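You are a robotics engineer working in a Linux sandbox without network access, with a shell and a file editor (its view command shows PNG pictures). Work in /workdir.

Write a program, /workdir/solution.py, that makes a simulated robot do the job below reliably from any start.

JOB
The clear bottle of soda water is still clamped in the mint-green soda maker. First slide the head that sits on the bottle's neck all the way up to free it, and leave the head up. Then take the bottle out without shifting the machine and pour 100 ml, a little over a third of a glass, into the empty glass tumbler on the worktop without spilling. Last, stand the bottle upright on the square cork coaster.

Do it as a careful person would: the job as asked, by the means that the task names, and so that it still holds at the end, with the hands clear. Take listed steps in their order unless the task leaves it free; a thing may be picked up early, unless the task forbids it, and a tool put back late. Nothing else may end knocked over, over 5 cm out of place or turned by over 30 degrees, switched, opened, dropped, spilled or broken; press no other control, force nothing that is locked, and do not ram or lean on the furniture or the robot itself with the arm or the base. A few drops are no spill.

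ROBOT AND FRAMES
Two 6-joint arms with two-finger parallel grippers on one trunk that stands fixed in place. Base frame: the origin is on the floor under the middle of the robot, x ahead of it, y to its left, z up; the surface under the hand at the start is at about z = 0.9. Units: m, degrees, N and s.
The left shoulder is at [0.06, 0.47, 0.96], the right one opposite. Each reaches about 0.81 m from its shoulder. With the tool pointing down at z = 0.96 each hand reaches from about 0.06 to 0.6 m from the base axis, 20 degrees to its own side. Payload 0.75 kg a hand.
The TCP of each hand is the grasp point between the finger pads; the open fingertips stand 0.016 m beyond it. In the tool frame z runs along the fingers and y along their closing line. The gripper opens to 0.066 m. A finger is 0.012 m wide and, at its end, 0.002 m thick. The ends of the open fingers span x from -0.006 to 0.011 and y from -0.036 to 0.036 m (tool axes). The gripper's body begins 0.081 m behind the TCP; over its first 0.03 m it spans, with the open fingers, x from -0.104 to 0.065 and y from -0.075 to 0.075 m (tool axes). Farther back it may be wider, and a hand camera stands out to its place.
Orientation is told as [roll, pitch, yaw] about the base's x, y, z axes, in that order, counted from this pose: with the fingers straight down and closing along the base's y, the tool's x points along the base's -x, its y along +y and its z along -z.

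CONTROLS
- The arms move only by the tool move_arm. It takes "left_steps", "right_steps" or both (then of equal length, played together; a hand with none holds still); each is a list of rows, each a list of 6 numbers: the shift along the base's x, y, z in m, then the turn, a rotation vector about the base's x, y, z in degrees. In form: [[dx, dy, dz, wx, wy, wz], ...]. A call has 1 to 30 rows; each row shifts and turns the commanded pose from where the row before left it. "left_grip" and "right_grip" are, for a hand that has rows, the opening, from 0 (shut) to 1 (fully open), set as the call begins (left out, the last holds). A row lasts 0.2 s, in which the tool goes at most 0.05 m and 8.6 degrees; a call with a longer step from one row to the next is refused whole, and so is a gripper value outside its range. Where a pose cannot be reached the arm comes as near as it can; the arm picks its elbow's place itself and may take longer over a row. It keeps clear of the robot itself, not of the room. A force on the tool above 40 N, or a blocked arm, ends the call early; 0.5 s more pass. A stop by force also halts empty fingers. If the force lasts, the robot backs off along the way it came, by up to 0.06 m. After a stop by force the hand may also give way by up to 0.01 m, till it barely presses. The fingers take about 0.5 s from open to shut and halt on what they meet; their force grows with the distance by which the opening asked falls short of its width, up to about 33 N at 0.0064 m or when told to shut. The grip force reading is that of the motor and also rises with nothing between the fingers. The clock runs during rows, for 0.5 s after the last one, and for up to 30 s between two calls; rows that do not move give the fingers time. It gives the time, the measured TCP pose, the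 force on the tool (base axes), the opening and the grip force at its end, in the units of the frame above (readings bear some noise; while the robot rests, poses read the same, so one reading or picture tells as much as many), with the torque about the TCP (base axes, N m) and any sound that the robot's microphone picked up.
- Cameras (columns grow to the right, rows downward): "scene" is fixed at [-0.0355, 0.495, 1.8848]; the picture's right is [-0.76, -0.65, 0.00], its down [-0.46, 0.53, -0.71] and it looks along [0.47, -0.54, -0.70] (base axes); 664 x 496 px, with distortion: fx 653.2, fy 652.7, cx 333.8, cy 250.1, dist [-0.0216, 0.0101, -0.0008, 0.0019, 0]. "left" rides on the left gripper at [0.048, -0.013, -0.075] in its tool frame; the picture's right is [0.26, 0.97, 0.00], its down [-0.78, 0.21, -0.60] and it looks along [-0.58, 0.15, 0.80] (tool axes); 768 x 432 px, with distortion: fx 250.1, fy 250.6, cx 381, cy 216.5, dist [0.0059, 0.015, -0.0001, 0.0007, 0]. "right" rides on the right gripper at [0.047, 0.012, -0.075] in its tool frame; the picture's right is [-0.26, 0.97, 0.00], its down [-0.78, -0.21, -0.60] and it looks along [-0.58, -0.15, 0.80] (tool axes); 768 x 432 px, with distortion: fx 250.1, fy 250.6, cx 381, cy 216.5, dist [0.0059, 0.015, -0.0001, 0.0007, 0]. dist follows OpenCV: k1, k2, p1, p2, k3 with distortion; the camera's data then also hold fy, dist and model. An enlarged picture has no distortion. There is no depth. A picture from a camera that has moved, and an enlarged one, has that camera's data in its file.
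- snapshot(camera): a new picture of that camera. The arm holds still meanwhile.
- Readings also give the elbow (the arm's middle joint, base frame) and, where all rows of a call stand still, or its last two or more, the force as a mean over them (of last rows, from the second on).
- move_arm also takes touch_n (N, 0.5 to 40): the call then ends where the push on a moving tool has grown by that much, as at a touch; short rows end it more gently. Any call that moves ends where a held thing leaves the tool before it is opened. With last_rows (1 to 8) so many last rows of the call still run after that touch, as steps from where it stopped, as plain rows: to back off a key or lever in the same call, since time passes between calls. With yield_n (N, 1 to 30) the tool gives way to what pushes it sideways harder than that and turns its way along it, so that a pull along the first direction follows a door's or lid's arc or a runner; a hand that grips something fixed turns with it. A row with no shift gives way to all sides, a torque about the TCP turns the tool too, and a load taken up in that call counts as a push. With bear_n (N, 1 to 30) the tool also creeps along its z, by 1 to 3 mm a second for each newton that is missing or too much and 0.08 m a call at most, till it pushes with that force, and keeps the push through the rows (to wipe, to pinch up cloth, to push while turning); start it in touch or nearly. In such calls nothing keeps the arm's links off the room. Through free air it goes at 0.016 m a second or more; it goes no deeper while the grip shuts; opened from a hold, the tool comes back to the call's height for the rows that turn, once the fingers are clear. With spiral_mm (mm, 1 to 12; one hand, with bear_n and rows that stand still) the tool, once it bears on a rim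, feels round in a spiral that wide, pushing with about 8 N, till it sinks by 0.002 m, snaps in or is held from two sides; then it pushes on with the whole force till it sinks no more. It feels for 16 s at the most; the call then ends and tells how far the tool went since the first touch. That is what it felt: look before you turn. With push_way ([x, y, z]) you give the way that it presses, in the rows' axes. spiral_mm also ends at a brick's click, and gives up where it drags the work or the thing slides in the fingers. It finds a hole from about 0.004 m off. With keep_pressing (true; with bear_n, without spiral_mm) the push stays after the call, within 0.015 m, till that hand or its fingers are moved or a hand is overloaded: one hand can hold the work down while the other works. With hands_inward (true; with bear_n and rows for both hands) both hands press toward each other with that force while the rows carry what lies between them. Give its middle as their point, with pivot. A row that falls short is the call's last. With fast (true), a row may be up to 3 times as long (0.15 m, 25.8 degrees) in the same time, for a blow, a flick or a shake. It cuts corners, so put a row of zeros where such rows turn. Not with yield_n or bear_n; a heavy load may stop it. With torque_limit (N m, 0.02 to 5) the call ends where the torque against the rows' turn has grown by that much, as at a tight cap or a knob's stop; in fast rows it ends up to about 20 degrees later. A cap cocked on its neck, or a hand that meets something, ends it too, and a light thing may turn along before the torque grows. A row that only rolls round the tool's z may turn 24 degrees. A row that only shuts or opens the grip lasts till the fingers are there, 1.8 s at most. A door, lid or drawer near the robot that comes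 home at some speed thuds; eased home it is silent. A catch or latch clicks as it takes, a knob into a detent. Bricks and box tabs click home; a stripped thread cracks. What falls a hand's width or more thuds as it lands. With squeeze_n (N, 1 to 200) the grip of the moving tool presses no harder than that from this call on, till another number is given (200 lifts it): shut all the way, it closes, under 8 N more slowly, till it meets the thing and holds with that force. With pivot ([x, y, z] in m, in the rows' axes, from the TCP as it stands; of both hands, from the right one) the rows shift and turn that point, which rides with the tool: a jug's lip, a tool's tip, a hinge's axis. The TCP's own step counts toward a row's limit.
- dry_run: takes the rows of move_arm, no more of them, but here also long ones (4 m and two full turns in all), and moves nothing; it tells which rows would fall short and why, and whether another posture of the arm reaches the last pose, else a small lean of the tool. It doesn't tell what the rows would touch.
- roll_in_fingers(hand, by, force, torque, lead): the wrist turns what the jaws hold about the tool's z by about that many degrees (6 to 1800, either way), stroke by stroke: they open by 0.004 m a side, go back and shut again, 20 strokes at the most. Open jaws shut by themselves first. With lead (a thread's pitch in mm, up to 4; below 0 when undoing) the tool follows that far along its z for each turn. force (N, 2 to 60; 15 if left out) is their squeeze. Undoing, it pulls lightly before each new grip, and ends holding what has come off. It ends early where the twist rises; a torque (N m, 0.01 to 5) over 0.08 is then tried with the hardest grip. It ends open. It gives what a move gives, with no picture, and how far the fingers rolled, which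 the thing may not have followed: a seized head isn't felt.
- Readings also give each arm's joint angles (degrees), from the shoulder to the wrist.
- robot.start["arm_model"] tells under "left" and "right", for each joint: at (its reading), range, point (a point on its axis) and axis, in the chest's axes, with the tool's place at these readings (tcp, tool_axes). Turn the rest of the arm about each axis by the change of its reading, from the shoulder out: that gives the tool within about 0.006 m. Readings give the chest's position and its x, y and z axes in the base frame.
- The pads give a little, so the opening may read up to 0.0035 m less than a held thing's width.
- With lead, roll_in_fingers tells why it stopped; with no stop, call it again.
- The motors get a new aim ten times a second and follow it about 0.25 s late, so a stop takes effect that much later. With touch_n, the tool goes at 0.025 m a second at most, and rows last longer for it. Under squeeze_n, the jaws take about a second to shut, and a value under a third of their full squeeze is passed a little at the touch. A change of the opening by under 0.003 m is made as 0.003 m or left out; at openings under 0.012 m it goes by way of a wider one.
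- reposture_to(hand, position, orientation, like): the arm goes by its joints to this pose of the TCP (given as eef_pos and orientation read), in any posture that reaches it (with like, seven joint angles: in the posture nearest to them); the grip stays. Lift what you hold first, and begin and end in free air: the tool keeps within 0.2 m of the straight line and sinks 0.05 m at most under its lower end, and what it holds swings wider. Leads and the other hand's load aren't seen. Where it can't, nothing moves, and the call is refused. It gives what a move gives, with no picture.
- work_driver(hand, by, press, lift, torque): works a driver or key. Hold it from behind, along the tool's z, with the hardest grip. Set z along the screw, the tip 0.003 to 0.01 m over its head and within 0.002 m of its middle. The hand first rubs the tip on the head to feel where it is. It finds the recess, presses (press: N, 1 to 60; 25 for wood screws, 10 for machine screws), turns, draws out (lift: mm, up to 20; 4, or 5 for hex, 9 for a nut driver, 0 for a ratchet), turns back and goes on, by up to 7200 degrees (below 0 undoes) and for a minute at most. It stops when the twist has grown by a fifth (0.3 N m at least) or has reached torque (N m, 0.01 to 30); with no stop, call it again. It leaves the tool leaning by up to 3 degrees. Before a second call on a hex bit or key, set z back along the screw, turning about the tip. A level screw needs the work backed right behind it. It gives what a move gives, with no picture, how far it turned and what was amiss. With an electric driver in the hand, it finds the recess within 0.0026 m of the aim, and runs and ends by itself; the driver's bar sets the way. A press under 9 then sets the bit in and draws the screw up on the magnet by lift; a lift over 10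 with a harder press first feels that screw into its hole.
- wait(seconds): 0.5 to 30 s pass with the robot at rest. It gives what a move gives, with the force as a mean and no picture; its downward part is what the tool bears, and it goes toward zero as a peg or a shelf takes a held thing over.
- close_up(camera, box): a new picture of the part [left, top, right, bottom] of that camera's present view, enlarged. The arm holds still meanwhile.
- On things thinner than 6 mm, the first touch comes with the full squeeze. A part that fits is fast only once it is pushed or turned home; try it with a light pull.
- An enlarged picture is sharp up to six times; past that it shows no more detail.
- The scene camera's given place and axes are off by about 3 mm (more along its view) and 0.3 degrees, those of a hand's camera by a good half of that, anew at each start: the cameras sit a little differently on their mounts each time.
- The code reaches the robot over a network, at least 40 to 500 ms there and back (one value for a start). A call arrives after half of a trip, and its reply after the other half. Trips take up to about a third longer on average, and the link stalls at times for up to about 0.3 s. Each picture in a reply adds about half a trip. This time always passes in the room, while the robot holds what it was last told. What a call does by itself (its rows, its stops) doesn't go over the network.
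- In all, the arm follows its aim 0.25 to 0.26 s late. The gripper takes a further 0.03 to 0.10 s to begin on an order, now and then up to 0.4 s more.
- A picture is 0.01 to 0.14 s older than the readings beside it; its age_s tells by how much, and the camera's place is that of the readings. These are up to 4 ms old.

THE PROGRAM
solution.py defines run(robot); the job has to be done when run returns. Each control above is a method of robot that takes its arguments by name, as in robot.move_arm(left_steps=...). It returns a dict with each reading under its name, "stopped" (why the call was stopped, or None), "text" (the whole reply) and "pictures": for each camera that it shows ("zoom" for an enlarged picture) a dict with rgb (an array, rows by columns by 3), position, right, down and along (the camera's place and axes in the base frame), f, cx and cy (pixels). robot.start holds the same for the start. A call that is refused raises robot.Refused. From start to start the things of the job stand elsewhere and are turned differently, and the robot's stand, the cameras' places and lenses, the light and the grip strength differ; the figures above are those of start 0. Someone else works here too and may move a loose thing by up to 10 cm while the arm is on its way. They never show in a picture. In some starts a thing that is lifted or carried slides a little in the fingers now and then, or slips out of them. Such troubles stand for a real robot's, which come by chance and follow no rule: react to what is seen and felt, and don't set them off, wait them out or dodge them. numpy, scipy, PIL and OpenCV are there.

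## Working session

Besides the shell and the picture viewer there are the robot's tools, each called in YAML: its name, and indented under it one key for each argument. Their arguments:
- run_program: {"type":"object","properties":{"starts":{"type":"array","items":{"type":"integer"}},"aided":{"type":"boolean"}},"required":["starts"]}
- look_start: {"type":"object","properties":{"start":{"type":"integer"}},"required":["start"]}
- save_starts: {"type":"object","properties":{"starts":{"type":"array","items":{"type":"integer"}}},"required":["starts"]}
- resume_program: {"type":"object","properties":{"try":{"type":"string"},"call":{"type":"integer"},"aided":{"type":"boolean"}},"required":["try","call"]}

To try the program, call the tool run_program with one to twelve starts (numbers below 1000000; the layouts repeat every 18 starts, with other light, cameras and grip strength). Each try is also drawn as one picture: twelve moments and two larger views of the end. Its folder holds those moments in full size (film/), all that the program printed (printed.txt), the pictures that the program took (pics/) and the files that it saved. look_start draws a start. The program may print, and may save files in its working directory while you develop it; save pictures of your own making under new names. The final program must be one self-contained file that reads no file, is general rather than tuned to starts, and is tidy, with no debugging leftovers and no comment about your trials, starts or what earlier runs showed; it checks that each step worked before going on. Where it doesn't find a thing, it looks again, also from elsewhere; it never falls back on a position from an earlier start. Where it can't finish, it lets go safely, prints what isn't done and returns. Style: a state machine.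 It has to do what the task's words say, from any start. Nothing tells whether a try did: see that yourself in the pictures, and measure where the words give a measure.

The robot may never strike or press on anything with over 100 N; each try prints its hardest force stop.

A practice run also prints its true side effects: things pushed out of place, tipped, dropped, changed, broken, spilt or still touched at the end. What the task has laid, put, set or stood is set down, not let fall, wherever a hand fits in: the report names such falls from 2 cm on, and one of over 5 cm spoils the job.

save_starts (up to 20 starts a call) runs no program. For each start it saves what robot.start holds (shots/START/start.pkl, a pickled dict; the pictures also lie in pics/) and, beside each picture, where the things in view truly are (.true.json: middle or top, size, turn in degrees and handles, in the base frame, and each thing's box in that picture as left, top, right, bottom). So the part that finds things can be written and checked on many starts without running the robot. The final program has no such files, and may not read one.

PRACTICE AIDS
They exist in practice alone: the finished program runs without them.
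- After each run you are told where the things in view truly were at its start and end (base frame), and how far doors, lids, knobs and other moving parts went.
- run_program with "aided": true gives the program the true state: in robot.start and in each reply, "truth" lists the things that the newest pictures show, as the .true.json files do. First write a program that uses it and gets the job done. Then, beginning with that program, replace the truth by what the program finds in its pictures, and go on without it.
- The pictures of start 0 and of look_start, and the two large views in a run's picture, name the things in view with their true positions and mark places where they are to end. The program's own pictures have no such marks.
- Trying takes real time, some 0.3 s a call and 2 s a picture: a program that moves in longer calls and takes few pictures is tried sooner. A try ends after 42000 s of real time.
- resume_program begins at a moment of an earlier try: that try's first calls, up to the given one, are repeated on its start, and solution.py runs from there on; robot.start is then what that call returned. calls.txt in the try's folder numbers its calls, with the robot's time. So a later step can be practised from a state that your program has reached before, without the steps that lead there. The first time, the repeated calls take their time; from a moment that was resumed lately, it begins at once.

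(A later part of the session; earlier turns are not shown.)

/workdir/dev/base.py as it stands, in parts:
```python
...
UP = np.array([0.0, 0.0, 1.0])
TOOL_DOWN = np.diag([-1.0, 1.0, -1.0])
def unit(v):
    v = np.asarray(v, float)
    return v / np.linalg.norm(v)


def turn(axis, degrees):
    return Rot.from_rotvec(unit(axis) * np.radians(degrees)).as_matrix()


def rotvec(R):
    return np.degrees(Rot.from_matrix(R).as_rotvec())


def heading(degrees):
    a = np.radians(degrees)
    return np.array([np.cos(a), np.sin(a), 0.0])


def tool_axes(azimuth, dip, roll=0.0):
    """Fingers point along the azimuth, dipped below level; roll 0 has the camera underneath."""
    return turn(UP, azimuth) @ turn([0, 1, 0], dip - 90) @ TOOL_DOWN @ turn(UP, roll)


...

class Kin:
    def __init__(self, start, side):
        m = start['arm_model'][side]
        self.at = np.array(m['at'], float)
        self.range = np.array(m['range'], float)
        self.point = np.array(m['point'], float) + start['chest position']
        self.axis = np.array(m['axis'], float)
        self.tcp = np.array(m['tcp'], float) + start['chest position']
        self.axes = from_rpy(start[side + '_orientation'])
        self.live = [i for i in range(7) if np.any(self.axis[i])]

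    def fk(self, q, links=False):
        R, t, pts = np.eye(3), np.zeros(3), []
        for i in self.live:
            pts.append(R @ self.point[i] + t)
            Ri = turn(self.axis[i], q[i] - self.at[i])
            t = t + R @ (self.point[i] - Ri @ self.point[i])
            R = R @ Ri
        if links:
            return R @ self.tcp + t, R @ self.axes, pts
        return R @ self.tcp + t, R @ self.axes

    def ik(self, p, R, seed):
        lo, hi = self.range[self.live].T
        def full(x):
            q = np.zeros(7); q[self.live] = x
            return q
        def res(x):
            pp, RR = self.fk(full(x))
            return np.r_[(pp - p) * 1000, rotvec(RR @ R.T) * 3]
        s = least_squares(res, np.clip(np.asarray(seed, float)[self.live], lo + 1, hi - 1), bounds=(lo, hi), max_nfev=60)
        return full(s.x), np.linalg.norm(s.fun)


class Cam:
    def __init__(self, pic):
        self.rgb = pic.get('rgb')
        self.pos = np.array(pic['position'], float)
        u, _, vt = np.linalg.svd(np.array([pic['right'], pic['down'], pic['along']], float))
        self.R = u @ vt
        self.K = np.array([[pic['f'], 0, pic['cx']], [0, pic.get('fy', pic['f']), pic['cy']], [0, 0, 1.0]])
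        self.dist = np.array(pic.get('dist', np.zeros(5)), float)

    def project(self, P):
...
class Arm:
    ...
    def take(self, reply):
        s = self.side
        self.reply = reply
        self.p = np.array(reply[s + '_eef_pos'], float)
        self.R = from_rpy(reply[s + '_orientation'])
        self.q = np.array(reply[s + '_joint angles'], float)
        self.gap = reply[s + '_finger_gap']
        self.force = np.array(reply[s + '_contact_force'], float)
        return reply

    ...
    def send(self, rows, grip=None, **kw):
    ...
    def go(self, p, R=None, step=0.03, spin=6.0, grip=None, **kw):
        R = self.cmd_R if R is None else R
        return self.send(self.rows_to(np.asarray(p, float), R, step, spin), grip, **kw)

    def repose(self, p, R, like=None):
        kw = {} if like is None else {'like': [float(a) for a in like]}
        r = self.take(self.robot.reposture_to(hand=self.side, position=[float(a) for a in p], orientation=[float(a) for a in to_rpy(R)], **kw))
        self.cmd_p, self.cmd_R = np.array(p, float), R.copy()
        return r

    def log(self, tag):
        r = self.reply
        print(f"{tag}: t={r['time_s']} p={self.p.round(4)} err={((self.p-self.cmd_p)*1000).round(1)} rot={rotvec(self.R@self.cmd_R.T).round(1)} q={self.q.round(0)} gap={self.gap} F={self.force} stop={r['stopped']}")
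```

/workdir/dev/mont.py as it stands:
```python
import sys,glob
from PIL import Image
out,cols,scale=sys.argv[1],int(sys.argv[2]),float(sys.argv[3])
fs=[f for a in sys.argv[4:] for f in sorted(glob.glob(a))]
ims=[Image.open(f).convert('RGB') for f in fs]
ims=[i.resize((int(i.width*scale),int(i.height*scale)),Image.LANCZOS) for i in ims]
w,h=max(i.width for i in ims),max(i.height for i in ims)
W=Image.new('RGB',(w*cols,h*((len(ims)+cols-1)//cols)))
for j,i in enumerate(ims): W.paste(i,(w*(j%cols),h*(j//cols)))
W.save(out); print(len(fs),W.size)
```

View /workdir/pics/z.png

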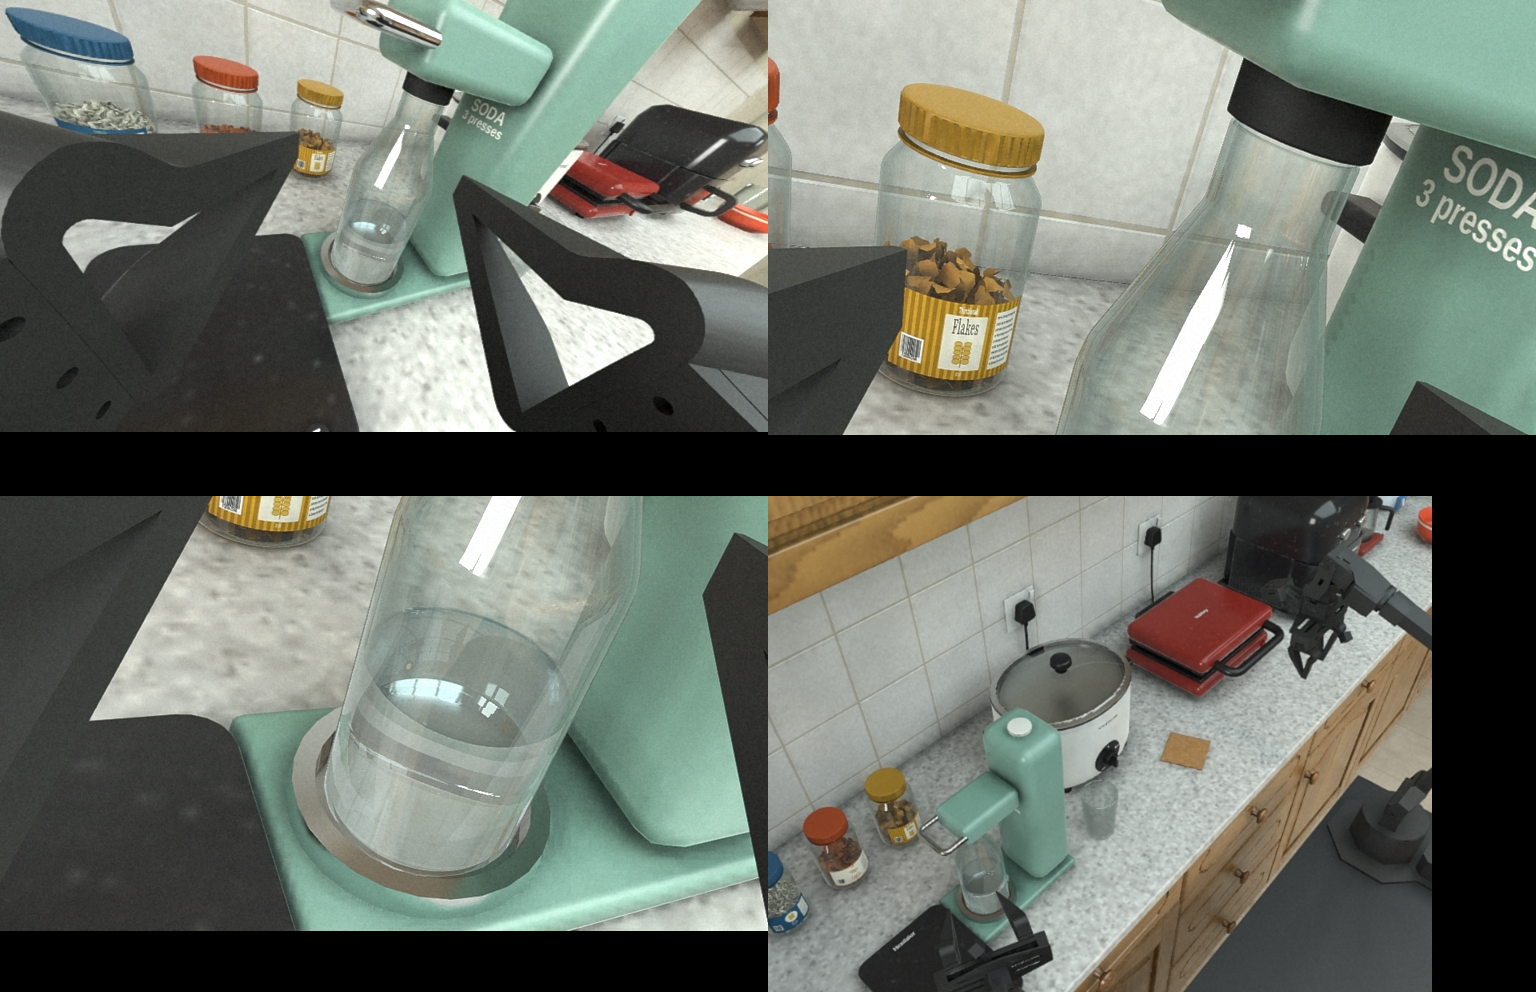

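```bash
cd /workdir
cat > dev/e1.py <<'E'
def run(robot):
    np.set_printoptions(suppress=True,precision=4,linewidth=160)
    L=Arm(robot,'left')
    L.go(L.p+[0,0,0.01]); L.log('a up')
    L.go(L.cmd_p+[0,0,-0.01]); L.log('a down')
    L.go(L.cmd_p+[0,0,0.03]); L.log('a up3')
    R=tool_axes(-30,0,180); p=np.array([0.4,0.23,1.09])
    q,e=L.kin.ik(p,R,[50,10,0,110,60,-45,140])
    L.repose(p,R,q); L.log('view')
    L.take(robot.wait(seconds=1)); L.log('wait')
    L.send([[0,0,0,0,0,0]]); L.log('zero')
    L.send([[0,0,0,0,0,0]]*3); L.log('zero3')
    for i in range(4):
        L.go(L.cmd_p+[0,0,0.01]); L.log('up')
    L.take(robot.wait(seconds=1)); L.log('wait')
    for i in range(4):
        L.go(L.cmd_p+[0,0,-0.01]); L.log('down')
    for i in range(3):
        L.go(L.cmd_p+heading(-30)*0.01); L.log('fwd')
    for i in range(3):
        L.go(L.cmd_p-heading(-30)*0.01); L.log('back')
    for i in range(3):
        L.go(L.cmd_p+heading(60)*0.003); L.log('side')
    for i in range(3):
        L.go(L.cmd_p-heading(60)*0.003); L.log('-side')
    for i in range(8):
        L.go(L.cmd_p,L.cmd_R@turn(UP,-0.5)); L.log('roll'); print('   ',L.q[6])
E
cat dev/base.py dev/e1.py > solution.py
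```

```text
(no output)
```

run_program:
  starts: [0]

```text
start 0: the program ran to its end; ended at 36 s after 36 calls; force stops 0; side effects: none; picture: runs/006_start0/film.png
truly, at the start (base frame, m): soda maker head middle [0.511, 0.15, 1.139], slid to 0.055 (shut 0.0, open 0.055); soda bottle middle [0.511, 0.165, 1.01], turned 90.0 degrees; tumbler middle [0.472, -0.082, 0.95], turned -30.0 degrees; cork coaster middle [0.47, -0.357, 0.902], turned 23.0 degrees; kitchen scale tare button middle [0.374, 0.255, 0.919], slid to -0.0 (shut 0.0, open 0.002); kitchen scale middle [0.46, 0.31, 0.909], turned -90.0 degrees; stand mixer beater middle [0.55, 0.7, 1.031], turned to 0.0 degrees (shut 0.0, open 180.0); mixer bowl middle [0.55, 0.682, 1.016], turned -90.0 degrees; stand mixer head middle [0.631, 0.7, 1.186], turned to -0.0 degrees (shut 0.0, open 50.0); slow cooker heat dial middle [0.543, -0.2, 0.952], turned to 210.0 degrees (shut 210.0, open 0.0); sandwich press plate middle [0.643, -0.65, 0.993], turned to -0.0 degrees (shut 0.0, open 100.0); sandwich press switch middle [0.529, -0.76, 0.928], turned to -7.0 degrees (shut -7.0, open 7.0)
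truly, at the end (base frame, m): soda maker head middle [0.511, 0.15, 1.139], slid to 0.055 (shut 0.0, open 0.055); soda bottle middle [0.511, 0.165, 1.01], turned 90.0 degrees; tumbler middle [0.472, -0.082, 0.95], turned -30.0 degrees; cork coaster middle [0.47, -0.357, 0.902], turned 23.0 degrees; kitchen scale tare button middle [0.374, 0.255, 0.919], slid to -0.0 (shut 0.0, open 0.002); kitchen scale middle [0.46, 0.31, 0.909], turned -90.0 degrees; soda maker middle [0.511, 0.115, 1.065], turned -180.0 degrees; soda gas button middle [0.511, 0.05, 1.234], slid to -0.0 (shut 0.0, open 0.003); lid middle [0.75, 0.29, 1.034], turned -90.0 degrees; lid middle [0.75, 0.17, 1.034], turned -90.0 degrees; lentils jar middle [0.75, 0.29, 0.969], turned -90.0 degrees; flakes jar middle [0.75, 0.17, 0.969], turned -90.0 degrees; napkin drawer middle [0.498, 0.09, 0.749], slid to 0.0 (shut 0.0, open 0.35); lid middle [0.75, 0.41, 1.034], turned -90.0 degrees; rice jar middle [0.75, 0.41, 0.969], turned -90.0 degrees; slow cooker heat dial middle [0.543, -0.2, 0.952], turned to 210.0 degrees (shut 210.0, open 0.0)
truly, parts that move: soda maker head slides from 0 (shut) to 55 (open) mm: 55 at the start, 55 to 55 on the way, 55 at the end; kitchen scale tare button slides from 0 (shut) to 2 (open) mm: -0 at the start, -0 to -0 on the way, -0 at the end; stand mixer beater turns from 0 (shut) to 180 (open) degrees: 0 at the start, 0 to 0 on the way, 0 at the end; stand mixer head turns from 0 (shut) to 50 (open) degrees: -0 at the start, -0 to -0 on the way, -0 at the end; slow cooker heat dial turns from 210 (shut) to 0 (open) degrees: 210 at the start, 210 to 210 on the way, 210 at the end; sandwich press plate turns from 0 (shut) to 100 (open) degrees: -0 at the start, -0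 to -0 on the way, -0 at the end; sandwich press switch turns from -7 (shut) to 7 (open) degrees: -7 at the start, -7 to -7 on the way, -7 at the end; soda gas button slides from 0 (shut) to 3 (open) mm: -0 at the start, -0 to -0 on the way, -0 at the end
-36. 167.] gap=0.066 F=[12.4 -8.4 -2.5] stop=None
back: t=23.6 p=[0.405  0.2281 1.0796] err=[  5.   -1.9 -10.4] rot=[1.  1.3 0.1] q=[ 40. -14.   0. 141.  17. -37. 166.] gap=0.066 F=[12.3 -8.7 -2.3] stop=None
side: t=24.4 p=[0.4044 0.229  1.0803] err=[ 2.9 -3.6 -9.7] rot=[1.  1.1 0. ] q=[ 40. -14.   0. 141.  16. -37. 167.] gap=0.066 F=[  9.5 -11.3  -3.8] stop=None
side: t=25.3 p=[0.4052 0.2312 1.0808] err=[ 2.2 -4.  -9.2] rot=[1.  1.  0.1] q=[ 39. -15.   0. 142.  15. -36. 167.] gap=0.066 F=[ 10.  -11.3  -4.8] stop=None
side: t=26.1 p=[0.4065 0.2343 1.0804] err=[ 2.  -3.5 -9.6] rot=[1. 1. 0.] q=[ 38. -15.   0. 142.  14. -36. 169.] gap=0.066 F=[ 10.5 -11.5  -3.6] stop=None
-side: t=27.0 p=[0.406 0.234 1.08 ] err=[  3.   -1.2 -10. ] rot=[0.9 1.2 0.2] q=[ 38. -15.   0. 142.  14. -36. 168.] gap=0.066 F=[11.3 -7.2 -3.9] stop=None
-side: t=27.9 p=[0.4041 0.2316 1.0792] err=[  2.6  -1.  -10.8] rot=[1.  1.3 0.2] q=[ 39. -15.   0. 142.  16. -36. 167.] gap=0.066 F=[ 9.4 -5.8 -2.6] stop=None
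-side: t=28.7 p=[0.4021 0.2292 1.0791] err=[  2.1  -0.8 -10.9] rot=[1.  1.4 0.1] q=[ 40. -15.   0. 142.  17. -36. 166.] gap=0.066 F=[ 9.2 -5.4 -1. ] stop=None
roll: t=29.5 p=[0.4019 0.2294 1.0804] err=[ 1.9 -0.6 -9.6] rot=[0.9 1.  0.2] q=[ 40. -15.   0. 142.  17. -37. 167.] gap=0.066 F=[ 7.3 -4.6  0.3] stop=None
    166.7
roll: t=30.4 p=[0.4018 0.2294 1.0803] err=[ 1.8 -0.6 -9.7] rot=[0.9 0.9 0.1] q=[ 40. -15.   0. 142.  17. -37. 167.] gap=0.066 F=[ 7.4 -3.7 -1.4] stop=None
    167.1
roll: t=31.2 p=[0.4018 0.2297 1.08  ] err=[  1.8  -0.3 -10. ] rot=[1.  1.  0.3] q=[ 40. -15.   0. 142.  17. -37. 167.] gap=0.066 F=[ 6.5 -4.9 -4.7] stop=None
    167.4
roll: t=32.2 p=[0.4007 0.2281 1.0795] err=[  0.7  -1.9 -10.5] rot=[ 1.1  1.1 -0.1] q=[ 40. -15.   0. 142.  17. -37. 168.] gap=0.066 F=[ 2.4 -5.1 -5.6] stop=None
    168.2
roll: t=33.0 p=[0.4015 0.2293 1.0792] err=[  1.5  -0.7 -10.8] rot=[1.2 1.2 0.2] q=[ 40. -15.   0. 142.  17. -37. 168.] gap=0.066 F=[ 4.2 -4.9 -5.4] stop=None
    168.2
roll: t=33.9 p=[0.4012 0.229  1.0793] err=[  1.2  -1.  -10.7] rot=[1.5 1.  0.1] q=[ 40. -15.   0. 142.  17. -37. 168.] gap=0.066 F=[ 1.9 -4.  -5.3] stop=None
    168.5
roll: t=34.7 p=[0.4012 0.2289 1.0796] err=[  1.2  -1.1 -10.4] rot=[ 1.1  1.1 -0. ] q=[ 40. -15.   0. 142.  17. -37. 170.] gap=0.066 F=[ 5.4 -5.  -0.2] stop=None
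    169.5
roll: t=35.5 p=[0.4012 0.2289 1.0795] err=[  1.2  -1.1 -10.5] rot=[ 1.3  1.  -0.1] q=[ 40. -15.   0. 142.  17. -37. 170.] gap=0.066 F=[ 4.3 -5.4 -4.6] stop=None
    169.8
```

```bash
cd /workdir; cat $(ls -d runs/* | tail -1)/printed.txt | sed 's/gap=0.066//; s/stop=None//' | head -22
```

```text
a up: t=0.8 p=[0.2991 0.4703 1.1665] err=[-1.   0.  -1.1] rot=[-0.  -0.2 -0. ] q=[ -0. -19.   0.  89.   0. 110.  -0.]  F=[-11.1  -0.6 -13.2] 
a down: t=1.6 p=[0.301  0.4703 1.1605] err=[0.9 0.  2.9] rot=[-0.  -0.1  0. ] q=[ -0. -19.   0.  90.   0. 109.  -0.]  F=[ 6.4  0.5 11. ] 
a up3: t=2.7 p=[0.2991 0.4702 1.1874] err=[-1.  -0.1 -0.2] rot=[ 0.1 -0.2 -0. ] q=[ -0. -18.   0.  83.   0. 115.  -0.]  F=[-10.7   0.9 -14.5] 
view: t=6.5 p=[0.4003 0.2298 1.0896] err=[ 0.3 -0.2 -0.4] rot=[0.5 0.  0.1] q=[ 40. -16.   0. 142.  17. -37. 166.]  F=[2.7 0.  9.1] 
wait: t=8.1 p=[0.4002 0.2298 1.089 ] err=[ 0.2 -0.2 -1. ] rot=[0.4 0.1 0.1] q=[ 40. -16.   0. 142.  17. -37. 166.]  F=[ 0.1 -0.8  5.8] 
zero: t=8.9 p=[0.4001 0.2298 1.0887] err=[ 0.1 -0.2 -1.3] rot=[0.4 0.1 0.1] q=[ 40. -16.   0. 142.  17. -37. 166.]  F=[0.4 0.3 5.1] 
zero3: t=10.3 p=[0.4    0.2299 1.0883] err=[ 0.  -0.1 -1.7] rot=[0.5 0.2 0.1] q=[ 40. -16.   0. 142.  17. -37. 166.]  F=[ 0.2 -0.3  5.2] 
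up: t=11.1 p=[0.3999 0.2297 1.0827] err=[ -0.1  -0.3 -17.3] rot=[ 1.3  1.6 -0. ] q=[ 40. -16.   0. 142.  18. -35. 165.]  F=[ -0.5   0.9 -12.2] 
up: t=11.9 p=[0.4    0.2296 1.0914] err=[  0.   -0.4 -18.6] rot=[1.5 1.7 0.1] q=[ 40. -17.   0. 141.  19. -32. 164.]  F=[  0.5  -0.8 -11.5] 
up: t=12.8 p=[0.401  0.2286 1.1015] err=[  1.   -1.4 -18.5] rot=[1.5 1.7 0. ] q=[ 40. -18.   0. 139.  21. -30. 162.]  F=[  0.4  -0.7 -11.3] 
up: t=13.6 p=[0.4006 0.2287 1.1121] err=[  0.6  -1.3 -17.9] rot=[1.5 1.7 0.1] q=[ 40. -20.   0. 138.  22. -28. 160.]  F=[  0.6  -0.2 -11.4] 
wait: t=15.2 p=[0.4008 0.2286 1.113 ] err=[  0.8  -1.4 -17. ] rot=[1.4 1.7 0.1] q=[ 40. -20.   0. 138.  22. -28. 160.]  F=[  1.8  -2.  -10.5] 
down: t=16.0 p=[0.4003 0.2292 1.1171] err=[ 0.3 -0.8 -2.9] rot=[ 0.5  0.5 -0. ] q=[ 40. -20.   0. 138.  21. -30. 161.]  F=[ 3.8 -3.6  6.7] 
down: t=16.9 p=[0.3993 0.2304 1.1102] err=[-0.7  0.4  0.2] rot=[0.2 0.2 0.2] q=[ 40. -19.   0. 139.  20. -32. 163.]  F=[ 0.7 -0.3  8.3] 
down: t=17.7 p=[0.3996 0.2297 1.1008] err=[-0.4 -0.3  0.8] rot=[ 0.2  0.1 -0. ] q=[ 40. -18.   0. 140.  18. -34. 165.]  F=[ 1.1 -1.1  7.9] 
down: t=18.5 p=[0.3994 0.2302 1.0901] err=[-0.6  0.2  0.1] rot=[ 0.2  0.2 -0.1] q=[ 40. -16.   0. 142.  17. -36. 166.]  F=[ 1.3 -2.2  8.2] 
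fwd: t=19.5 p=[0.4063 0.2263 1.0821] err=[-2.4  1.3 -7.9] rot=[ 0.9  1.  -0.1] q=[ 40. -14.   0. 141.  16. -36. 167.]  F=[-10.7   6.8   0. ] 
fwd: t=20.3 p=[0.4154 0.2224 1.083 ] err=[-1.9  2.4 -7. ] rot=[0.9 0.8 0. ] q=[ 39. -12.   0. 139.  15. -36. 167.]  F=[-11.1   6.1  -1.2] 
fwd: t=21.1 p=[0.4231 0.2171 1.0835] err=[-2.9  2.1 -6.5] rot=[ 0.8  0.7 -0. ] q=[ 39. -11.   0. 137.  15. -36. 168.]  F=[-11.2   7.8  -2.4] 
back: t=22.0 p=[0.4217 0.2187 1.0787] err=[  4.4  -1.3 -11.3] rot=[1.  1.3 0.2] q=[ 39. -11.   0. 138.  15. -36. 168.]  F=[13.3 -8.2 -2.4] 
back: t=22.8 p=[0.414  0.2238 1.08  ] err=[  5.3  -1.2 -10. ] rot=[1.  1.3 0.2] q=[ 39. -12.   0. 140.  16. -36. 167.]  F=[12.4 -8.4 -2.5] 
back: t=23.6 p=[0.405  0.2281 1.0796] err=[  5.   -1.9 -10.4] rot=[1.  1.3 0.1] q=[ 40. -14.   0. 141.  17. -37. 166.]  F=[12.3 -8.7 -2.3] 
```

```bash
cd /workdir; python3 - <<'E'
import re
s=open('dev/base.py').read()
a=s.index('class Kin:'); b=s.index('class Cam:')
s=s[:a]+'''class Kin:
    """Forward and inverse kinematics of one arm, over its six real joints."""

    def __init__(self, start, side):
        m = start['arm_model'][side]
        self.live = [i for i in range(7) if np.any(m['axis'][i])]
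        self.at = np.array(m['at'], float)[self.live]
        self.range = np.array(m['range'], float)[self.live]
        self.point = np.array(m['point'], float)[self.live] + start['chest position']
        self.axis = np.array([unit(m['axis'][i]) for i in self.live])
        self.tcp = np.array(m['tcp'], float) + start['chest position']
        self.axes = Rot.from_matrix(np.array(m['tool_axes'], float).T).as_matrix()

    def chain(self, q):
        turns = Rot.from_rotvec(self.axis * np.radians(q - self.at)[:, None]).as_matrix()
        R, t, points, axes = np.eye(3), np.zeros(3), [], []
        for point, axis, Ri in zip(self.point, self.axis, turns):
            points.append(R @ point + t)
            axes.append(R @ axis)
            t = t + R @ (point - Ri @ point)
            R = R @ Ri
        return R @ self.tcp + t, R @ self.axes, np.array(points), np.array(axes)

    def fk(self, q):
        return self.chain(q)[:2]

    def jacobian(self, q):
        p, _, points, axes = self.chain(q)
        return np.c_[np.cross(axes, p - points), axes].T

    def ik(self, p, R, seed):
        """The joint angles nearest to the seed that give this pose, or None."""
        q = np.array(seed, float)
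        for _ in range(40):
            tcp, axes, points, lines = self.chain(q)
            e = np.r_[p - tcp, 0.2 * np.radians(rotvec(R @ axes.T))]
            if np.linalg.norm(e) < 2e-5:
                return q
            J = np.c_[np.cross(lines, tcp - points), 0.2 * lines].T
            dq = np.degrees(np.linalg.solve(J.T @ J + 1e-6 * np.eye(6), J.T @ e))
            q = np.clip(q + dq * min(1, 20 / np.abs(dq).max()), *self.range.T)
        return None


'''+s[b:]
s=s.replace("self.q = np.array(reply[s + '_joint angles'], float)","self.q = np.array(reply[s + '_joint angles'], float)[self.kin.live]")
s=s.replace("[float(a) for a in like]}","[float(a) for a in np.insert(like, 2, 0)]}")
open('dev/base.py','w').write(s)
E
cat > dev/e1.py <<'E'
import pickle
def run(robot):
    np.set_printoptions(suppress=True,precision=4,linewidth=160)
    rng=np.random.default_rng(0)
    D=[]
    for side,sg in (('left',1),('right',-1)):
        A=Arm(robot,side)
        for p,az,seed in (([0.40,0.28*sg,1.15],-30*sg,[40,-10,140,17,-36,0]),([0.33,0.0,1.18],-45*sg,[60,0,120,30,-36,0])):
            R=tool_axes(az,0,0); p=np.array(p)
            q0=A.kin.ik(p,R,seed)
            A.repose(p,R,q0)
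            qc=q0.copy()
            for i in range(40):
                amp=rng.choice([0.3,1,3])
                qc=np.clip(qc+rng.normal(size=6)*amp*np.array([.6,.6,.6,1,1,1]),q0-4,q0+4)
                A.go(*A.kin.fk(qc))
                D.append(dict(side=side,qc=qc.copy(),q=A.q.copy(),p=A.p,R=A.R,F=A.force,T=A.reply[side+'_ft_torque'],fk=A.kin.fk(A.q),stop=A.reply['stopped']))
        A.repose(np.array([0.3,0.47*sg,1.158]),TOOL_DOWN,A.kin.at)
    pickle.dump(D,open('fric.pkl','wb'))
E
cat dev/base.py dev/e1.py > solution.py
```

```text
(no output)
```

run_program:
  starts: [3,8]

```text
start 3: the program ran to its end; ended at 146 s after 166 calls; force stops 0; side effects: none; picture: runs/007_start3/film.png
truly, at the start (base frame, m): soda maker head middle [0.561, 0.25, 1.139], slid to 0.055 (shut 0.0, open 0.055); soda bottle middle [0.561, 0.265, 1.01], turned 90.0 degrees; tumbler middle [0.494, 0.017, 0.95], turned -110.0 degrees; cork coaster middle [0.467, -0.098, 0.902], turned -108.0 degrees; kitchen scale middle [0.51, 0.41, 0.909], turned -90.0 degrees; sandwich press switch middle [0.579, -0.66, 0.928], turned to -7.0 degrees (shut -7.0, open 7.0); soda gas button middle [0.561, 0.15, 1.234], slid to -0.0 (shut 0.0, open 0.003); soda maker middle [0.561, 0.215, 1.065], turned -180.0 degrees; sandwich press plate middle [0.693, -0.55, 0.993], turned to -0.0 degrees (shut 0.0, open 100.0)
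truly, at the end (base frame, m): soda maker head middle [0.561, 0.25, 1.139], slid to 0.055 (shut 0.0, open 0.055); soda bottle middle [0.561, 0.265, 1.01], turned 90.0 degrees; tumbler middle [0.494, 0.017, 0.95], turned -110.0 degrees; cork coaster middle [0.467, -0.098, 0.902], turned -108.0 degrees; kitchen scale middle [0.51, 0.41, 0.909], turned -90.0 degrees; sandwich press switch middle [0.579, -0.66, 0.928], turned to -7.0 degrees (shut -7.0, open 7.0); soda gas button middle [0.561, 0.15, 1.234], slid to -0.0 (shut 0.0, open 0.003); soda maker middle [0.561, 0.215, 1.065], turned -180.0 degrees; sandwich press plate middle [0.693, -0.55, 0.993], turned to -0.0 degrees (shut 0.0, open 100.0)
truly, parts that move: soda maker head slides from 0 (shut) to 55 (open) mm: 55 at the start, 55 to 55 on the way, 55 at the end; sandwich press switch turns from -7 (shut) to 7 (open) degrees: -7 at the start, -7 to -7 on the way, -7 at the end; soda gas button slides from 0 (shut) to 3 (open) mm: -0 at the start, -0 to -0 on the way, -0 at the end; sandwich press plate turns from 0 (shut) to 100 (open) degrees: -0 at the start, -0 to -0 on the way, -0 at the end; napkin drawer slides from 0 (shut) to 350 (open) mm: 0 at the start, 0 to 0 on the way, 0 at the end; slow cooker heat dial turns from 210 (shut) to 0 (open) degrees: 210 at the start, 210 to 210 on the way, 210 at the end; whisk drawer slides from 0 (shut) to 350 (open) mm: 0 at the start, 0 to 0 on the way, 0 at the end

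start 8: the program ran to its end; ended at 150 s after 166 calls; force stops 0; side effects: none; picture: runs/007_start8/film.png
truly, at the start (base frame, m): soda maker head middle [0.561, 0.15, 1.139], slid to 0.055 (shut 0.0, open 0.055); soda bottle middle [0.561, 0.165, 1.01], turned 90.0 degrees; tumbler middle [0.421, -0.05, 0.95], turned 54.0 degrees; cork coaster middle [0.425, -0.249, 0.902], turned 143.0 degrees; kitchen scale tare button middle [0.424, 0.255, 0.919], slid to -0.0 (shut 0.0, open 0.002); kitchen scale middle [0.51, 0.31, 0.909], turned -90.0 degrees; stand mixer beater middle [0.6, 0.7, 1.031], turned to 0.0 degrees (shut 0.0, open 180.0); mixer bowl middle [0.6, 0.682, 1.016], turned -90.0 degrees; stand mixer head middle [0.681, 0.7, 1.186], turned to -0.0 degrees (shut 0.0, open 50.0); slow cooker heat dial middle [0.593, -0.2, 0.952], turned to 210.0 degrees (shut 210.0, open 0.0)
truly, at the end (base frame, m): soda maker head middle [0.561, 0.15, 1.139], slid to 0.055 (shut 0.0, open 0.055); soda bottle middle [0.561, 0.165, 1.01], turned 90.0 degrees; tumbler middle [0.421, -0.05, 0.95], turned 54.0 degrees; cork coaster middle [0.425, -0.249, 0.902], turned 143.0 degrees; kitchen scale tare button middle [0.424, 0.255, 0.919], slid to -0.0 (shut 0.0, open 0.002); kitchen scale middle [0.51, 0.31, 0.909], turned -90.0 degrees; stand mixer beater middle [0.6, 0.7, 1.031], turned to 0.0 degrees (shut 0.0, open 180.0); mixer bowl middle [0.6, 0.682, 1.016], turned -90.0 degrees; slow cooker heat dial middle [0.593, -0.2, 0.952], turned to 210.0 degrees (shut 210.0, open 0.0); stand mixer head middle [0.681, 0.7, 1.186], turned to -0.0 degrees (shut 0.0, open 50.0)
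truly, parts that move: soda maker head slides from 0 (shut) to 55 (open) mm: 55 at the start, 55 to 55 on the way, 55 at the end; kitchen scale tare button slides from 0 (shut) to 2 (open) mm: -0 at the start, -0 to -0 on the way, -0 at the end; stand mixer beater turns from 0 (shut) to 180 (open) degrees: 0 at the start, 0 to 0 on the way, 0 at the end; stand mixer head turns from 0 (shut) to 50 (open) degrees: -0 at the start, -0 to -0 on the way, -0 at the end; slow cooker heat dial turns from 210 (shut) to 0 (open) degrees: 210 at the start, 210 to 210 on the way, 210 at the end; soda gas button slides from 0 (shut) to 3 (open) mm: -0 at the start, -0 to -0 on the way, -0 at the end; napkin drawer slides from 0 (shut) to 350 (open) mm: 0 at the start, 0 to 0 on the way, 0 at the end
```

```bash
cd /workdir; python3 -c "import matplotlib; print(matplotlib.__version__)"; cat > dev/f1.py <<'E'
import pickle,sys
sys.path.insert(0,'dev')
from base import *
np.set_printoptions(suppress=True,precision=2,linewidth=160)
for run in ('007_start3','007_start8'):
  D=pickle.load(open(f'runs/{run}/fric.pkl','rb'))
  for k in range(4):
    d=D[k*40:k*40+40]
    qc=np.array([x['qc'] for x in d]); q=np.array([x['q'] for x in d])
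    fe=np.array([x['fk'][0]-x['p'] for x in d])*1000
    print(run,d[0]['side'],q.mean(0).round(0),'fk err',fe.mean(0),fe.std(0))
    out=[]
    for j in range(6):
        best=None
        for f in np.arange(0,2,0.02):
            x=qc[0,j]; y=[]
            for c in qc[:,j]:
                x=np.clip(x,c-f,c+f); y.append(x)
            r=(q[:,j]-y)[3:]
            if best is None or r.std()<best[2]: best=(f,r.mean(),r.std())
        out.append(best)
    print('   f',np.array(out)[:,0],'bias',np.array(out)[:,1],'res',np.array(out)[:,2])
E
python3 dev/f1.py
```

```text
007_start3 left [ 30. -29. 141.  -6. -18.   4.] fk err [ 0.27 -0.09 -0.07] [0.16 0.23 0.36]
   f [0.14 0.58 0.38 0.46 0.2  0.2 ] bias [ 0.07  0.57  0.46  0.29  0.18 -0.28] res [0.19 0.2  0.2  0.87 0.23 0.87]
007_start3 left [ 66.   1. 103.  56. -30. -55.] fk err [ 0.27 -0.07  0.03] [0.27 0.21 0.39]
   f [0.1  0.88 0.4  0.22 0.24 0.1 ] bias [-0.02  1.08  0.41  0.01  0.21  0.06] res [0.14 0.08 0.11 0.31 0.22 0.32]
007_start3 right [ 26. -29. 142.  -3. -22.   6.] fk err [ 0.24 -0.18 -0.23] [0.15 0.22 0.27]
   f [0.02 0.62 0.44 0.   0.22 0.2 ] bias [-0.13  0.69  0.33 -0.17  0.17  0.24] res [0.22 0.12 0.12 0.88 0.25 0.86]
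007_start3 right [ 66.  -1. 107.  57. -29. -59.] fk err [ 0.27 -0.1  -0.32] [0.26 0.2  0.4 ]
   f [0.08 0.86 0.42 0.02 0.22 0.04] bias [-0.01  1.03  0.4   0.26  0.02 -0.06] res [0.11 0.07 0.09 0.32 0.18 0.32]
007_start8 left [ 30. -29. 141.  -6. -18.   4.] fk err [ 0.18  0.07 -0.08] [0.16 0.22 0.33]
   f [0.16 0.66 0.42 0.38 0.26 0.16] bias [-0.01  0.58  0.42  0.11  0.23 -0.13] res [0.27 0.13 0.11 1.06 0.26 1.08]
007_start8 left [ 66.   1. 103.  56. -30. -55.] fk err [ 0.14  0.07 -0.2 ] [0.26 0.21 0.39]
   f [0.16 0.96 0.38 0.08 0.2  0.1 ] bias [-0.12  1.03  0.49 -0.01  0.2   0.17] res [0.1  0.1  0.12 0.38 0.19 0.39]
007_start8 right [ 26. -30. 142.  -3. -22.   6.] fk err [ 0.12  0.1  -0.12] [0.19 0.19 0.37]
   f [0.2  0.62 0.36 0.16 0.22 0.26] bias [-0.08  0.6   0.38 -0.08  0.1   0.14] res [0.19 0.14 0.1  0.66 0.27 0.58]
007_start8 right [ 66.  -1. 107.  57. -29. -59.] fk err [ 0.08  0.12 -0.22] [0.2  0.23 0.25]
   f [0.18 0.86 0.36 0.12 0.1  0.32] bias [ 0.04  1.05  0.36  0.26  0.04 -0.26] res [0.13 0.06 0.15 0.41 0.23 0.34]Traceback (most recent call last):
  File "<string>", line 1, in <module>
    import matplotlib; print(matplotlib.__version__)
    ^^^^^^^^^^^^^^^^^
ModuleNotFoundError: No module named 'matplotlib'
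```

```bash
cd /workdir; python3 - <<'E'
import json,glob
seen=set()
for f in sorted(glob.glob('shots/[0-4]/pics/*.true.json')):
    T=json.load(open(f))['things']
    for t in T:
        if t['name'] not in seen and ('soda' in t['name'] or 'cooker' in t['name'] or 'press' in t['name']):
            seen.add(t['name']); print(f[6:8],t)
E
cat > dev/ov.py <<'E'
import sys,json,pickle
sys.path.insert(0,'/workdir/dev')
from base import *
np.set_printoptions(suppress=True,precision=4,linewidth=160)
def load(path):
    d=json.load(open(path[:-4]+'.json')); d['rgb']=cv2.imread(path)[...,::-1].copy(); return Cam(d)
def poly(img,cam,P,col=(255,0,0),closed=True,s=1):
    uv=cam.project(P); cv2.polylines(img,[np.round(((uv+0.5)*s-0.5)*16).astype(np.int32)],closed,col,1,cv2.LINE_AA,4)
def circ(c,r,n=48):
    a=np.linspace(0,2*np.pi,n,endpoint=False); return np.asarray(c)+r*np.c_[np.cos(a),np.sin(a),0*a]
def save(path,img): cv2.imwrite(path,img[...,::-1])
E
python3 - <<'E'
import sys; sys.path.insert(0,'/workdir/dev')
from ov import *
ims=[]
for f,B in (('runs/005_start0/pics/011_left.png',[.511,.165]),('runs/003_start14/pics/001_zoom.png',[.561,.215])):
    c=load(f); im=c.rgb.copy()
    for z,r in ((.916,.037),(1.105,.018)): poly(im,c,circ([*B,z],r))
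    poly(im,c,circ([B[0],B[1]+.07,1.14],.004))
    ims.append(cv2.copyMakeBorder(im,0,498-im.shape[0],0,0,0))
save('pics/z.png',np.hstack(ims))
E
```

```text
0/ {'name': 'soda maker head', 'centre': [0.511, 0.15, 1.139], 'handles': [[0.511, 0.235, 1.14]], 'moves': 'slides', 'axis': [0.0, 0.0, -1.0], 'now': 0.055, 'shut_open': [0.0, 0.055]}
0/ {'name': 'soda bottle', 'centre': [0.511, 0.165, 1.01], 'size': [0.076, 0.073, 0.189], 'yaw': 90.0, 'tilt': 0, 'foot_top_z': [0.916, 1.105], 'box': [62, 220, 153, 264]}
0/ {'name': 'slow cooker heat dial', 'centre': [0.543, -0.2, 0.952], 'handles': [[0.544, -0.2, 0.952]], 'moves': 'turns', 'axis': [-1.0, 0.0, 0.0], 'pivot': [0.553, -0.2, 0.952], 'now': 210.0, 'shut_open': [210.0, 0.0]}
0/ {'name': 'sandwich press plate', 'centre': [0.643, -0.65, 0.993], 'handles': [[0.483, -0.65, 0.985]], 'moves': 'turns', 'axis': [0.0, 1.0, 0.0], 'pivot': [0.784, -0.65, 0.971], 'now': -0.0, 'shut_open': [0.0, 100.0]}
0/ {'name': 'sandwich press switch', 'centre': [0.529, -0.76, 0.928], 'handles': [[0.527, -0.76, 0.921]], 'moves': 'turns', 'axis': [0.0, -1.0, 0.0], 'pivot': [0.531, -0.76, 0.928], 'now': -7.0, 'shut_open': [-7.0, 7.0]}
1/ {'name': 'soda gas button', 'centre': [0.511, 0.15, 1.234], 'handles': [[0.511, 0.15, 1.237]], 'moves': 'slides', 'axis': [0.0, 0.0, -1.0], 'now': -0.0, 'shut_open': [0.0, 0.003]}
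1/ {'name': 'soda maker', 'centre': [0.511, 0.215, 1.065], 'size': [0.12, 0.22, 0.33], 'yaw': -180.0, 'tilt': 0, 'foot_top_z': [0.9, 1.23], 'box': [60, 115, 170, 267]}
1/ {'name': 'sandwich press', 'centre': [0.666, -0.55, 0.934], 'size': [0.3, 0.263, 0.067], 'yaw': -90.0, 'tilt': 0, 'foot_top_z': [0.9, 0.967]}
```

View /workdir/pics/z.png

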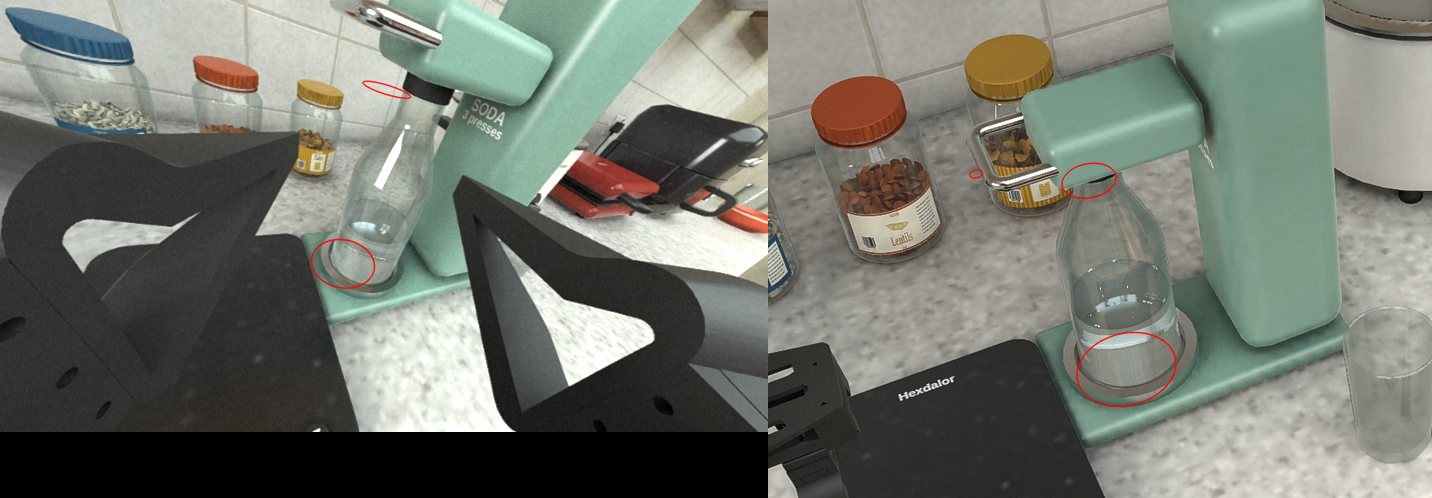

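```bash
cd /workdir
cat > dev/e1.py <<'E'
import pickle
def run(robot):
    np.set_printoptions(suppress=True,precision=4,linewidth=160)
    D=[]; S=[]
    sc=Cam(robot.start['pictures']['scene'])
    for y in (0.2,-0.02,-0.25):
        u,v=sc.project([0.45,y,0.9])
        u=np.clip(u,120,664-120); v=np.clip(v,90,496-90)
        S.append(robot.close_up(camera='scene',box=[int(u-120),int(v-90),int(u+120),int(v+90)])['pictures']['zoom'])
    for side,sg in (('left',1),('right',-1)):
        A=Arm(robot,side)
        for p,az,dip,roll,seed in (([0.36,0.15*sg,1.13],-40,30,180,[45,0,120,10,-10,170]),([0.36,0.15*sg,1.13],-25,10,180,[45,0,120,30,-30,150]),([0.34,0.0,1.13],-40,5,180,[60,0,120,30,-30,150]),
                               ([0.34,0.0,1.13],-20,15,180,[60,0,120,60,-30,120]),([0.34,0.0,1.16],-30,15,120,[60,0,120,60,-30,60]),([0.34,0.0,1.16],-30,30,90,[60,0,120,60,-30,30]),
                               ([0.34,0.0,1.16],-30,45,180,[60,0,120,90,-30,90]),([0.34,0.0,1.16],-30,45,180,[60,0,120,-90,30,-90]),([0.34,0.0,1.13],-20,15,180,[60,0,120,-120,30,-60]),([0.34,0.1*sg,1.1],-50,90,0,[50,0,90,0,90,0]),([0.34,0.1*sg,1.1],-50,70,120,[50,0,90,0,70,120])):
            R=tool_axes(az*sg,dip,roll*sg); p=np.array(p)
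            seed=np.array(seed,float); seed[5]*=-1 if 0 else 1
            q0=A.kin.ik(p,R,seed)
            if q0 is None: print('noik',side,az,dip,roll); continue
            try: A.repose(p,R,q0)
            except robot.Refused as e: print('ref',side,q0.round(0)); continue
            pic=robot.snapshot(camera=side)['pictures'][side]
            D.append(dict(side=side,q=A.q.copy(),p=A.p,R=A.R,pic=pic))
        try: A.repose(np.array([0.3,0.47*sg,1.158]),TOOL_DOWN,A.kin.at)
        except robot.Refused: print('no home')
    pickle.dump((robot.start,S,D),open('cal.pkl','wb'))
E
cat dev/base.py dev/e1.py > solution.py
```

```text
(no output)
```

run_program:
  starts: [0,7]

```text
start 0: the program ran to its end; ended at 49 s after 40 calls; force stops 0; side effects: none; picture: runs/008_start0/film.png
truly, at the start (base frame, m): soda maker head middle [0.511, 0.15, 1.139], slid to 0.055 (shut 0.0, open 0.055); soda bottle middle [0.511, 0.165, 1.01], turned 90.0 degrees; tumbler middle [0.472, -0.082, 0.95], turned -30.0 degrees; cork coaster middle [0.47, -0.357, 0.902], turned 23.0 degrees; kitchen scale tare button middle [0.374, 0.255, 0.919], slid to -0.0 (shut 0.0, open 0.002); kitchen scale middle [0.46, 0.31, 0.909], turned -90.0 degrees; stand mixer beater middle [0.55, 0.7, 1.031], turned to 0.0 degrees (shut 0.0, open 180.0); mixer bowl middle [0.55, 0.682, 1.016], turned -90.0 degrees; stand mixer head middle [0.631, 0.7, 1.186], turned to -0.0 degrees (shut 0.0, open 50.0); slow cooker heat dial middle [0.543, -0.2, 0.952], turned to 210.0 degrees (shut 210.0, open 0.0); sandwich press plate middle [0.643, -0.65, 0.993], turned to -0.0 degrees (shut 0.0, open 100.0); sandwich press switch middle [0.529, -0.76, 0.928], turned to -7.0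 degrees (shut -7.0, open 7.0)
truly, at the end (base frame, m): soda maker head middle [0.511, 0.15, 1.139], slid to 0.055 (shut 0.0, open 0.055); soda bottle middle [0.511, 0.165, 1.01], turned 90.0 degrees; tumbler middle [0.472, -0.082, 0.95], turned -30.0 degrees; cork coaster middle [0.47, -0.357, 0.902], turned 23.0 degrees; kitchen scale tare button middle [0.374, 0.255, 0.919], slid to -0.0 (shut 0.0, open 0.002); kitchen scale middle [0.46, 0.31, 0.909], turned -90.0 degrees; slow cooker heat dial middle [0.543, -0.2, 0.952], turned to 210.0 degrees (shut 210.0, open 0.0); sandwich press plate middle [0.643, -0.65, 0.993], turned to -0.0 degrees (shut 0.0, open 100.0); sandwich press switch middle [0.529, -0.76, 0.928], turned to -7.0 degrees (shut -7.0, open 7.0)
truly, parts that move: soda maker head slides from 0 (shut) to 55 (open) mm: 55 at the start, 55 to 55 on the way, 55 at the end; kitchen scale tare button slides from 0 (shut) to 2 (open) mm: -0 at the start, -0 to -0 on the way, -0 at the end; stand mixer beater turns from 0 (shut) to 180 (open) degrees: 0 at the start, 0 to 0 on the way, 0 at the end; stand mixer head turns from 0 (shut) to 50 (open) degrees: -0 at the start, -0 to -0 on the way, -0 at the end; slow cooker heat dial turns from 210 (shut) to 0 (open) degrees: 210 at the start, 210 to 210 on the way, 210 at the end; sandwich press plate turns from 0 (shut) to 100 (open) degrees: -0 at the start, -0 to -0 on the way, -0 at the end; sandwich press switch turns from -7 (shut) to 7 (open) degrees: -7 at the start, -7 to -7 on the way, -7 at the end; soda gas button slides from 0 (shut) to 3 (open) mm: -0 at the start, -0 to -0 on the way, -0 at the end
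noik left -30 30 90
ref left [  68.   15.   61.  -28.   68. -139.]
noik left -50 70 120
noik right -30 30 90
noik right -50 70 120

start 7: the program ran to its end; ended at 53 s after 40 calls; force stops 0; side effects: none; picture: runs/008_start7/film.png
truly, at the start (base frame, m): soda maker head middle [0.561, 0.25, 1.139], slid to 0.055 (shut 0.0, open 0.055); soda bottle middle [0.561, 0.265, 1.01], turned 90.0 degrees; tumbler middle [0.517, -0.046, 0.95], turned -148.0 degrees; cork coaster middle [0.476, -0.201, 0.902], turned -36.0 degrees; kitchen scale middle [0.51, 0.41, 0.909], turned -90.0 degrees; sandwich press switch middle [0.579, -0.66, 0.928], turned to -7.0 degrees (shut -7.0, open 7.0); soda gas button middle [0.561, 0.15, 1.234], slid to -0.0 (shut 0.0, open 0.003); soda maker middle [0.561, 0.215, 1.065], turned -180.0 degrees; sandwich press plate middle [0.693, -0.55, 0.993], turned to -0.0 degrees (shut 0.0, open 100.0)
truly, at the end (base frame, m): soda maker head middle [0.561, 0.25, 1.139], slid to 0.055 (shut 0.0, open 0.055); soda bottle middle [0.561, 0.265, 1.01], turned 90.0 degrees; tumbler middle [0.517, -0.046, 0.95], turned -148.0 degrees; cork coaster middle [0.476, -0.201, 0.902], turned -36.0 degrees; kitchen scale tare button middle [0.424, 0.355, 0.919], slid to -0.0 (shut 0.0, open 0.002); kitchen scale middle [0.51, 0.41, 0.909], turned -90.0 degrees; sandwich press switch middle [0.579, -0.66, 0.928], turned to -7.0 degrees (shut -7.0, open 7.0); soda maker middle [0.561, 0.215, 1.065], turned -180.0 degrees; soda gas button middle [0.561, 0.15, 1.234], slid to -0.0 (shut 0.0, open 0.003); sandwich press plate middle [0.693, -0.55, 0.993], turned to -0.0 degrees (shut 0.0, open 100.0)
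truly, parts that move: soda maker head slides from 0 (shut) to 55 (open) mm: 55 at the start, 55 to 55 on the way, 55 at the end; sandwich press switch turns from -7 (shut) to 7 (open) degrees: -7 at the start, -7 to -7 on the way, -7 at the end; soda gas button slides from 0 (shut) to 3 (open) mm: -0 at the start, -0 to -0 on the way, -0 at the end; sandwich press plate turns from 0 (shut) to 100 (open) degrees: -0 at the start, -0 to -0 on the way, -0 at the end; slow cooker heat dial turns from 210 (shut) to 0 (open) degrees: 210 at the start, 210 to 210 on the way, 210 at the end; napkin drawer slides from 0 (shut) to 350 (open) mm: 0 at the start, 0 to 0 on the way, 0 at the end; kitchen scale tare button slides from 0 (shut) to 2 (open) mm: -0 at the start, -0 to -0 on the way, -0 at the end
noik left -30 30 90
ref left [  68.   15.   62.  -28.   68. -139.]
noik left -50 70 120
noik right -30 30 90
noik right -50 70 120
```

```bash
cd /workdir; python3 dev/mont.py pics/z.png 4 0.5 'runs/008_start0/pics/0[0-9][1-9]_left.png' 'runs/008_start0/pics/0[1-9]0_left.png' 'runs/008_start0/pics/0[1-9][0-9]_right.png'
python3 - <<'E'
import sys; sys.path.insert(0,'/workdir/dev')
from ov import *
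st,S,D=pickle.load(open('runs/008_start0/cal.pkl','rb'))
xs=np.arange(0.28,0.70,0.001); ys=np.arange(-0.4,0.3,0.001)
P=np.stack(np.meshgrid(xs,ys,[0.9],indexing='ij'),-1)[:,:,0]
out=[]
for pic in (S[1],D[0]['pic'],D[3]['pic'],st['pictures']['scene']):
    c=Cam(pic); uv=c.project(P).astype(np.float32)
    out.append(cv2.remap(c.rgb,uv[...,0],uv[...,1],cv2.INTER_LINEAR))
save('pics/z2.png',np.vstack([np.hstack(out[:2]),np.hstack(out[2:])]))
E
```

```text
17 (1536, 1080)
```

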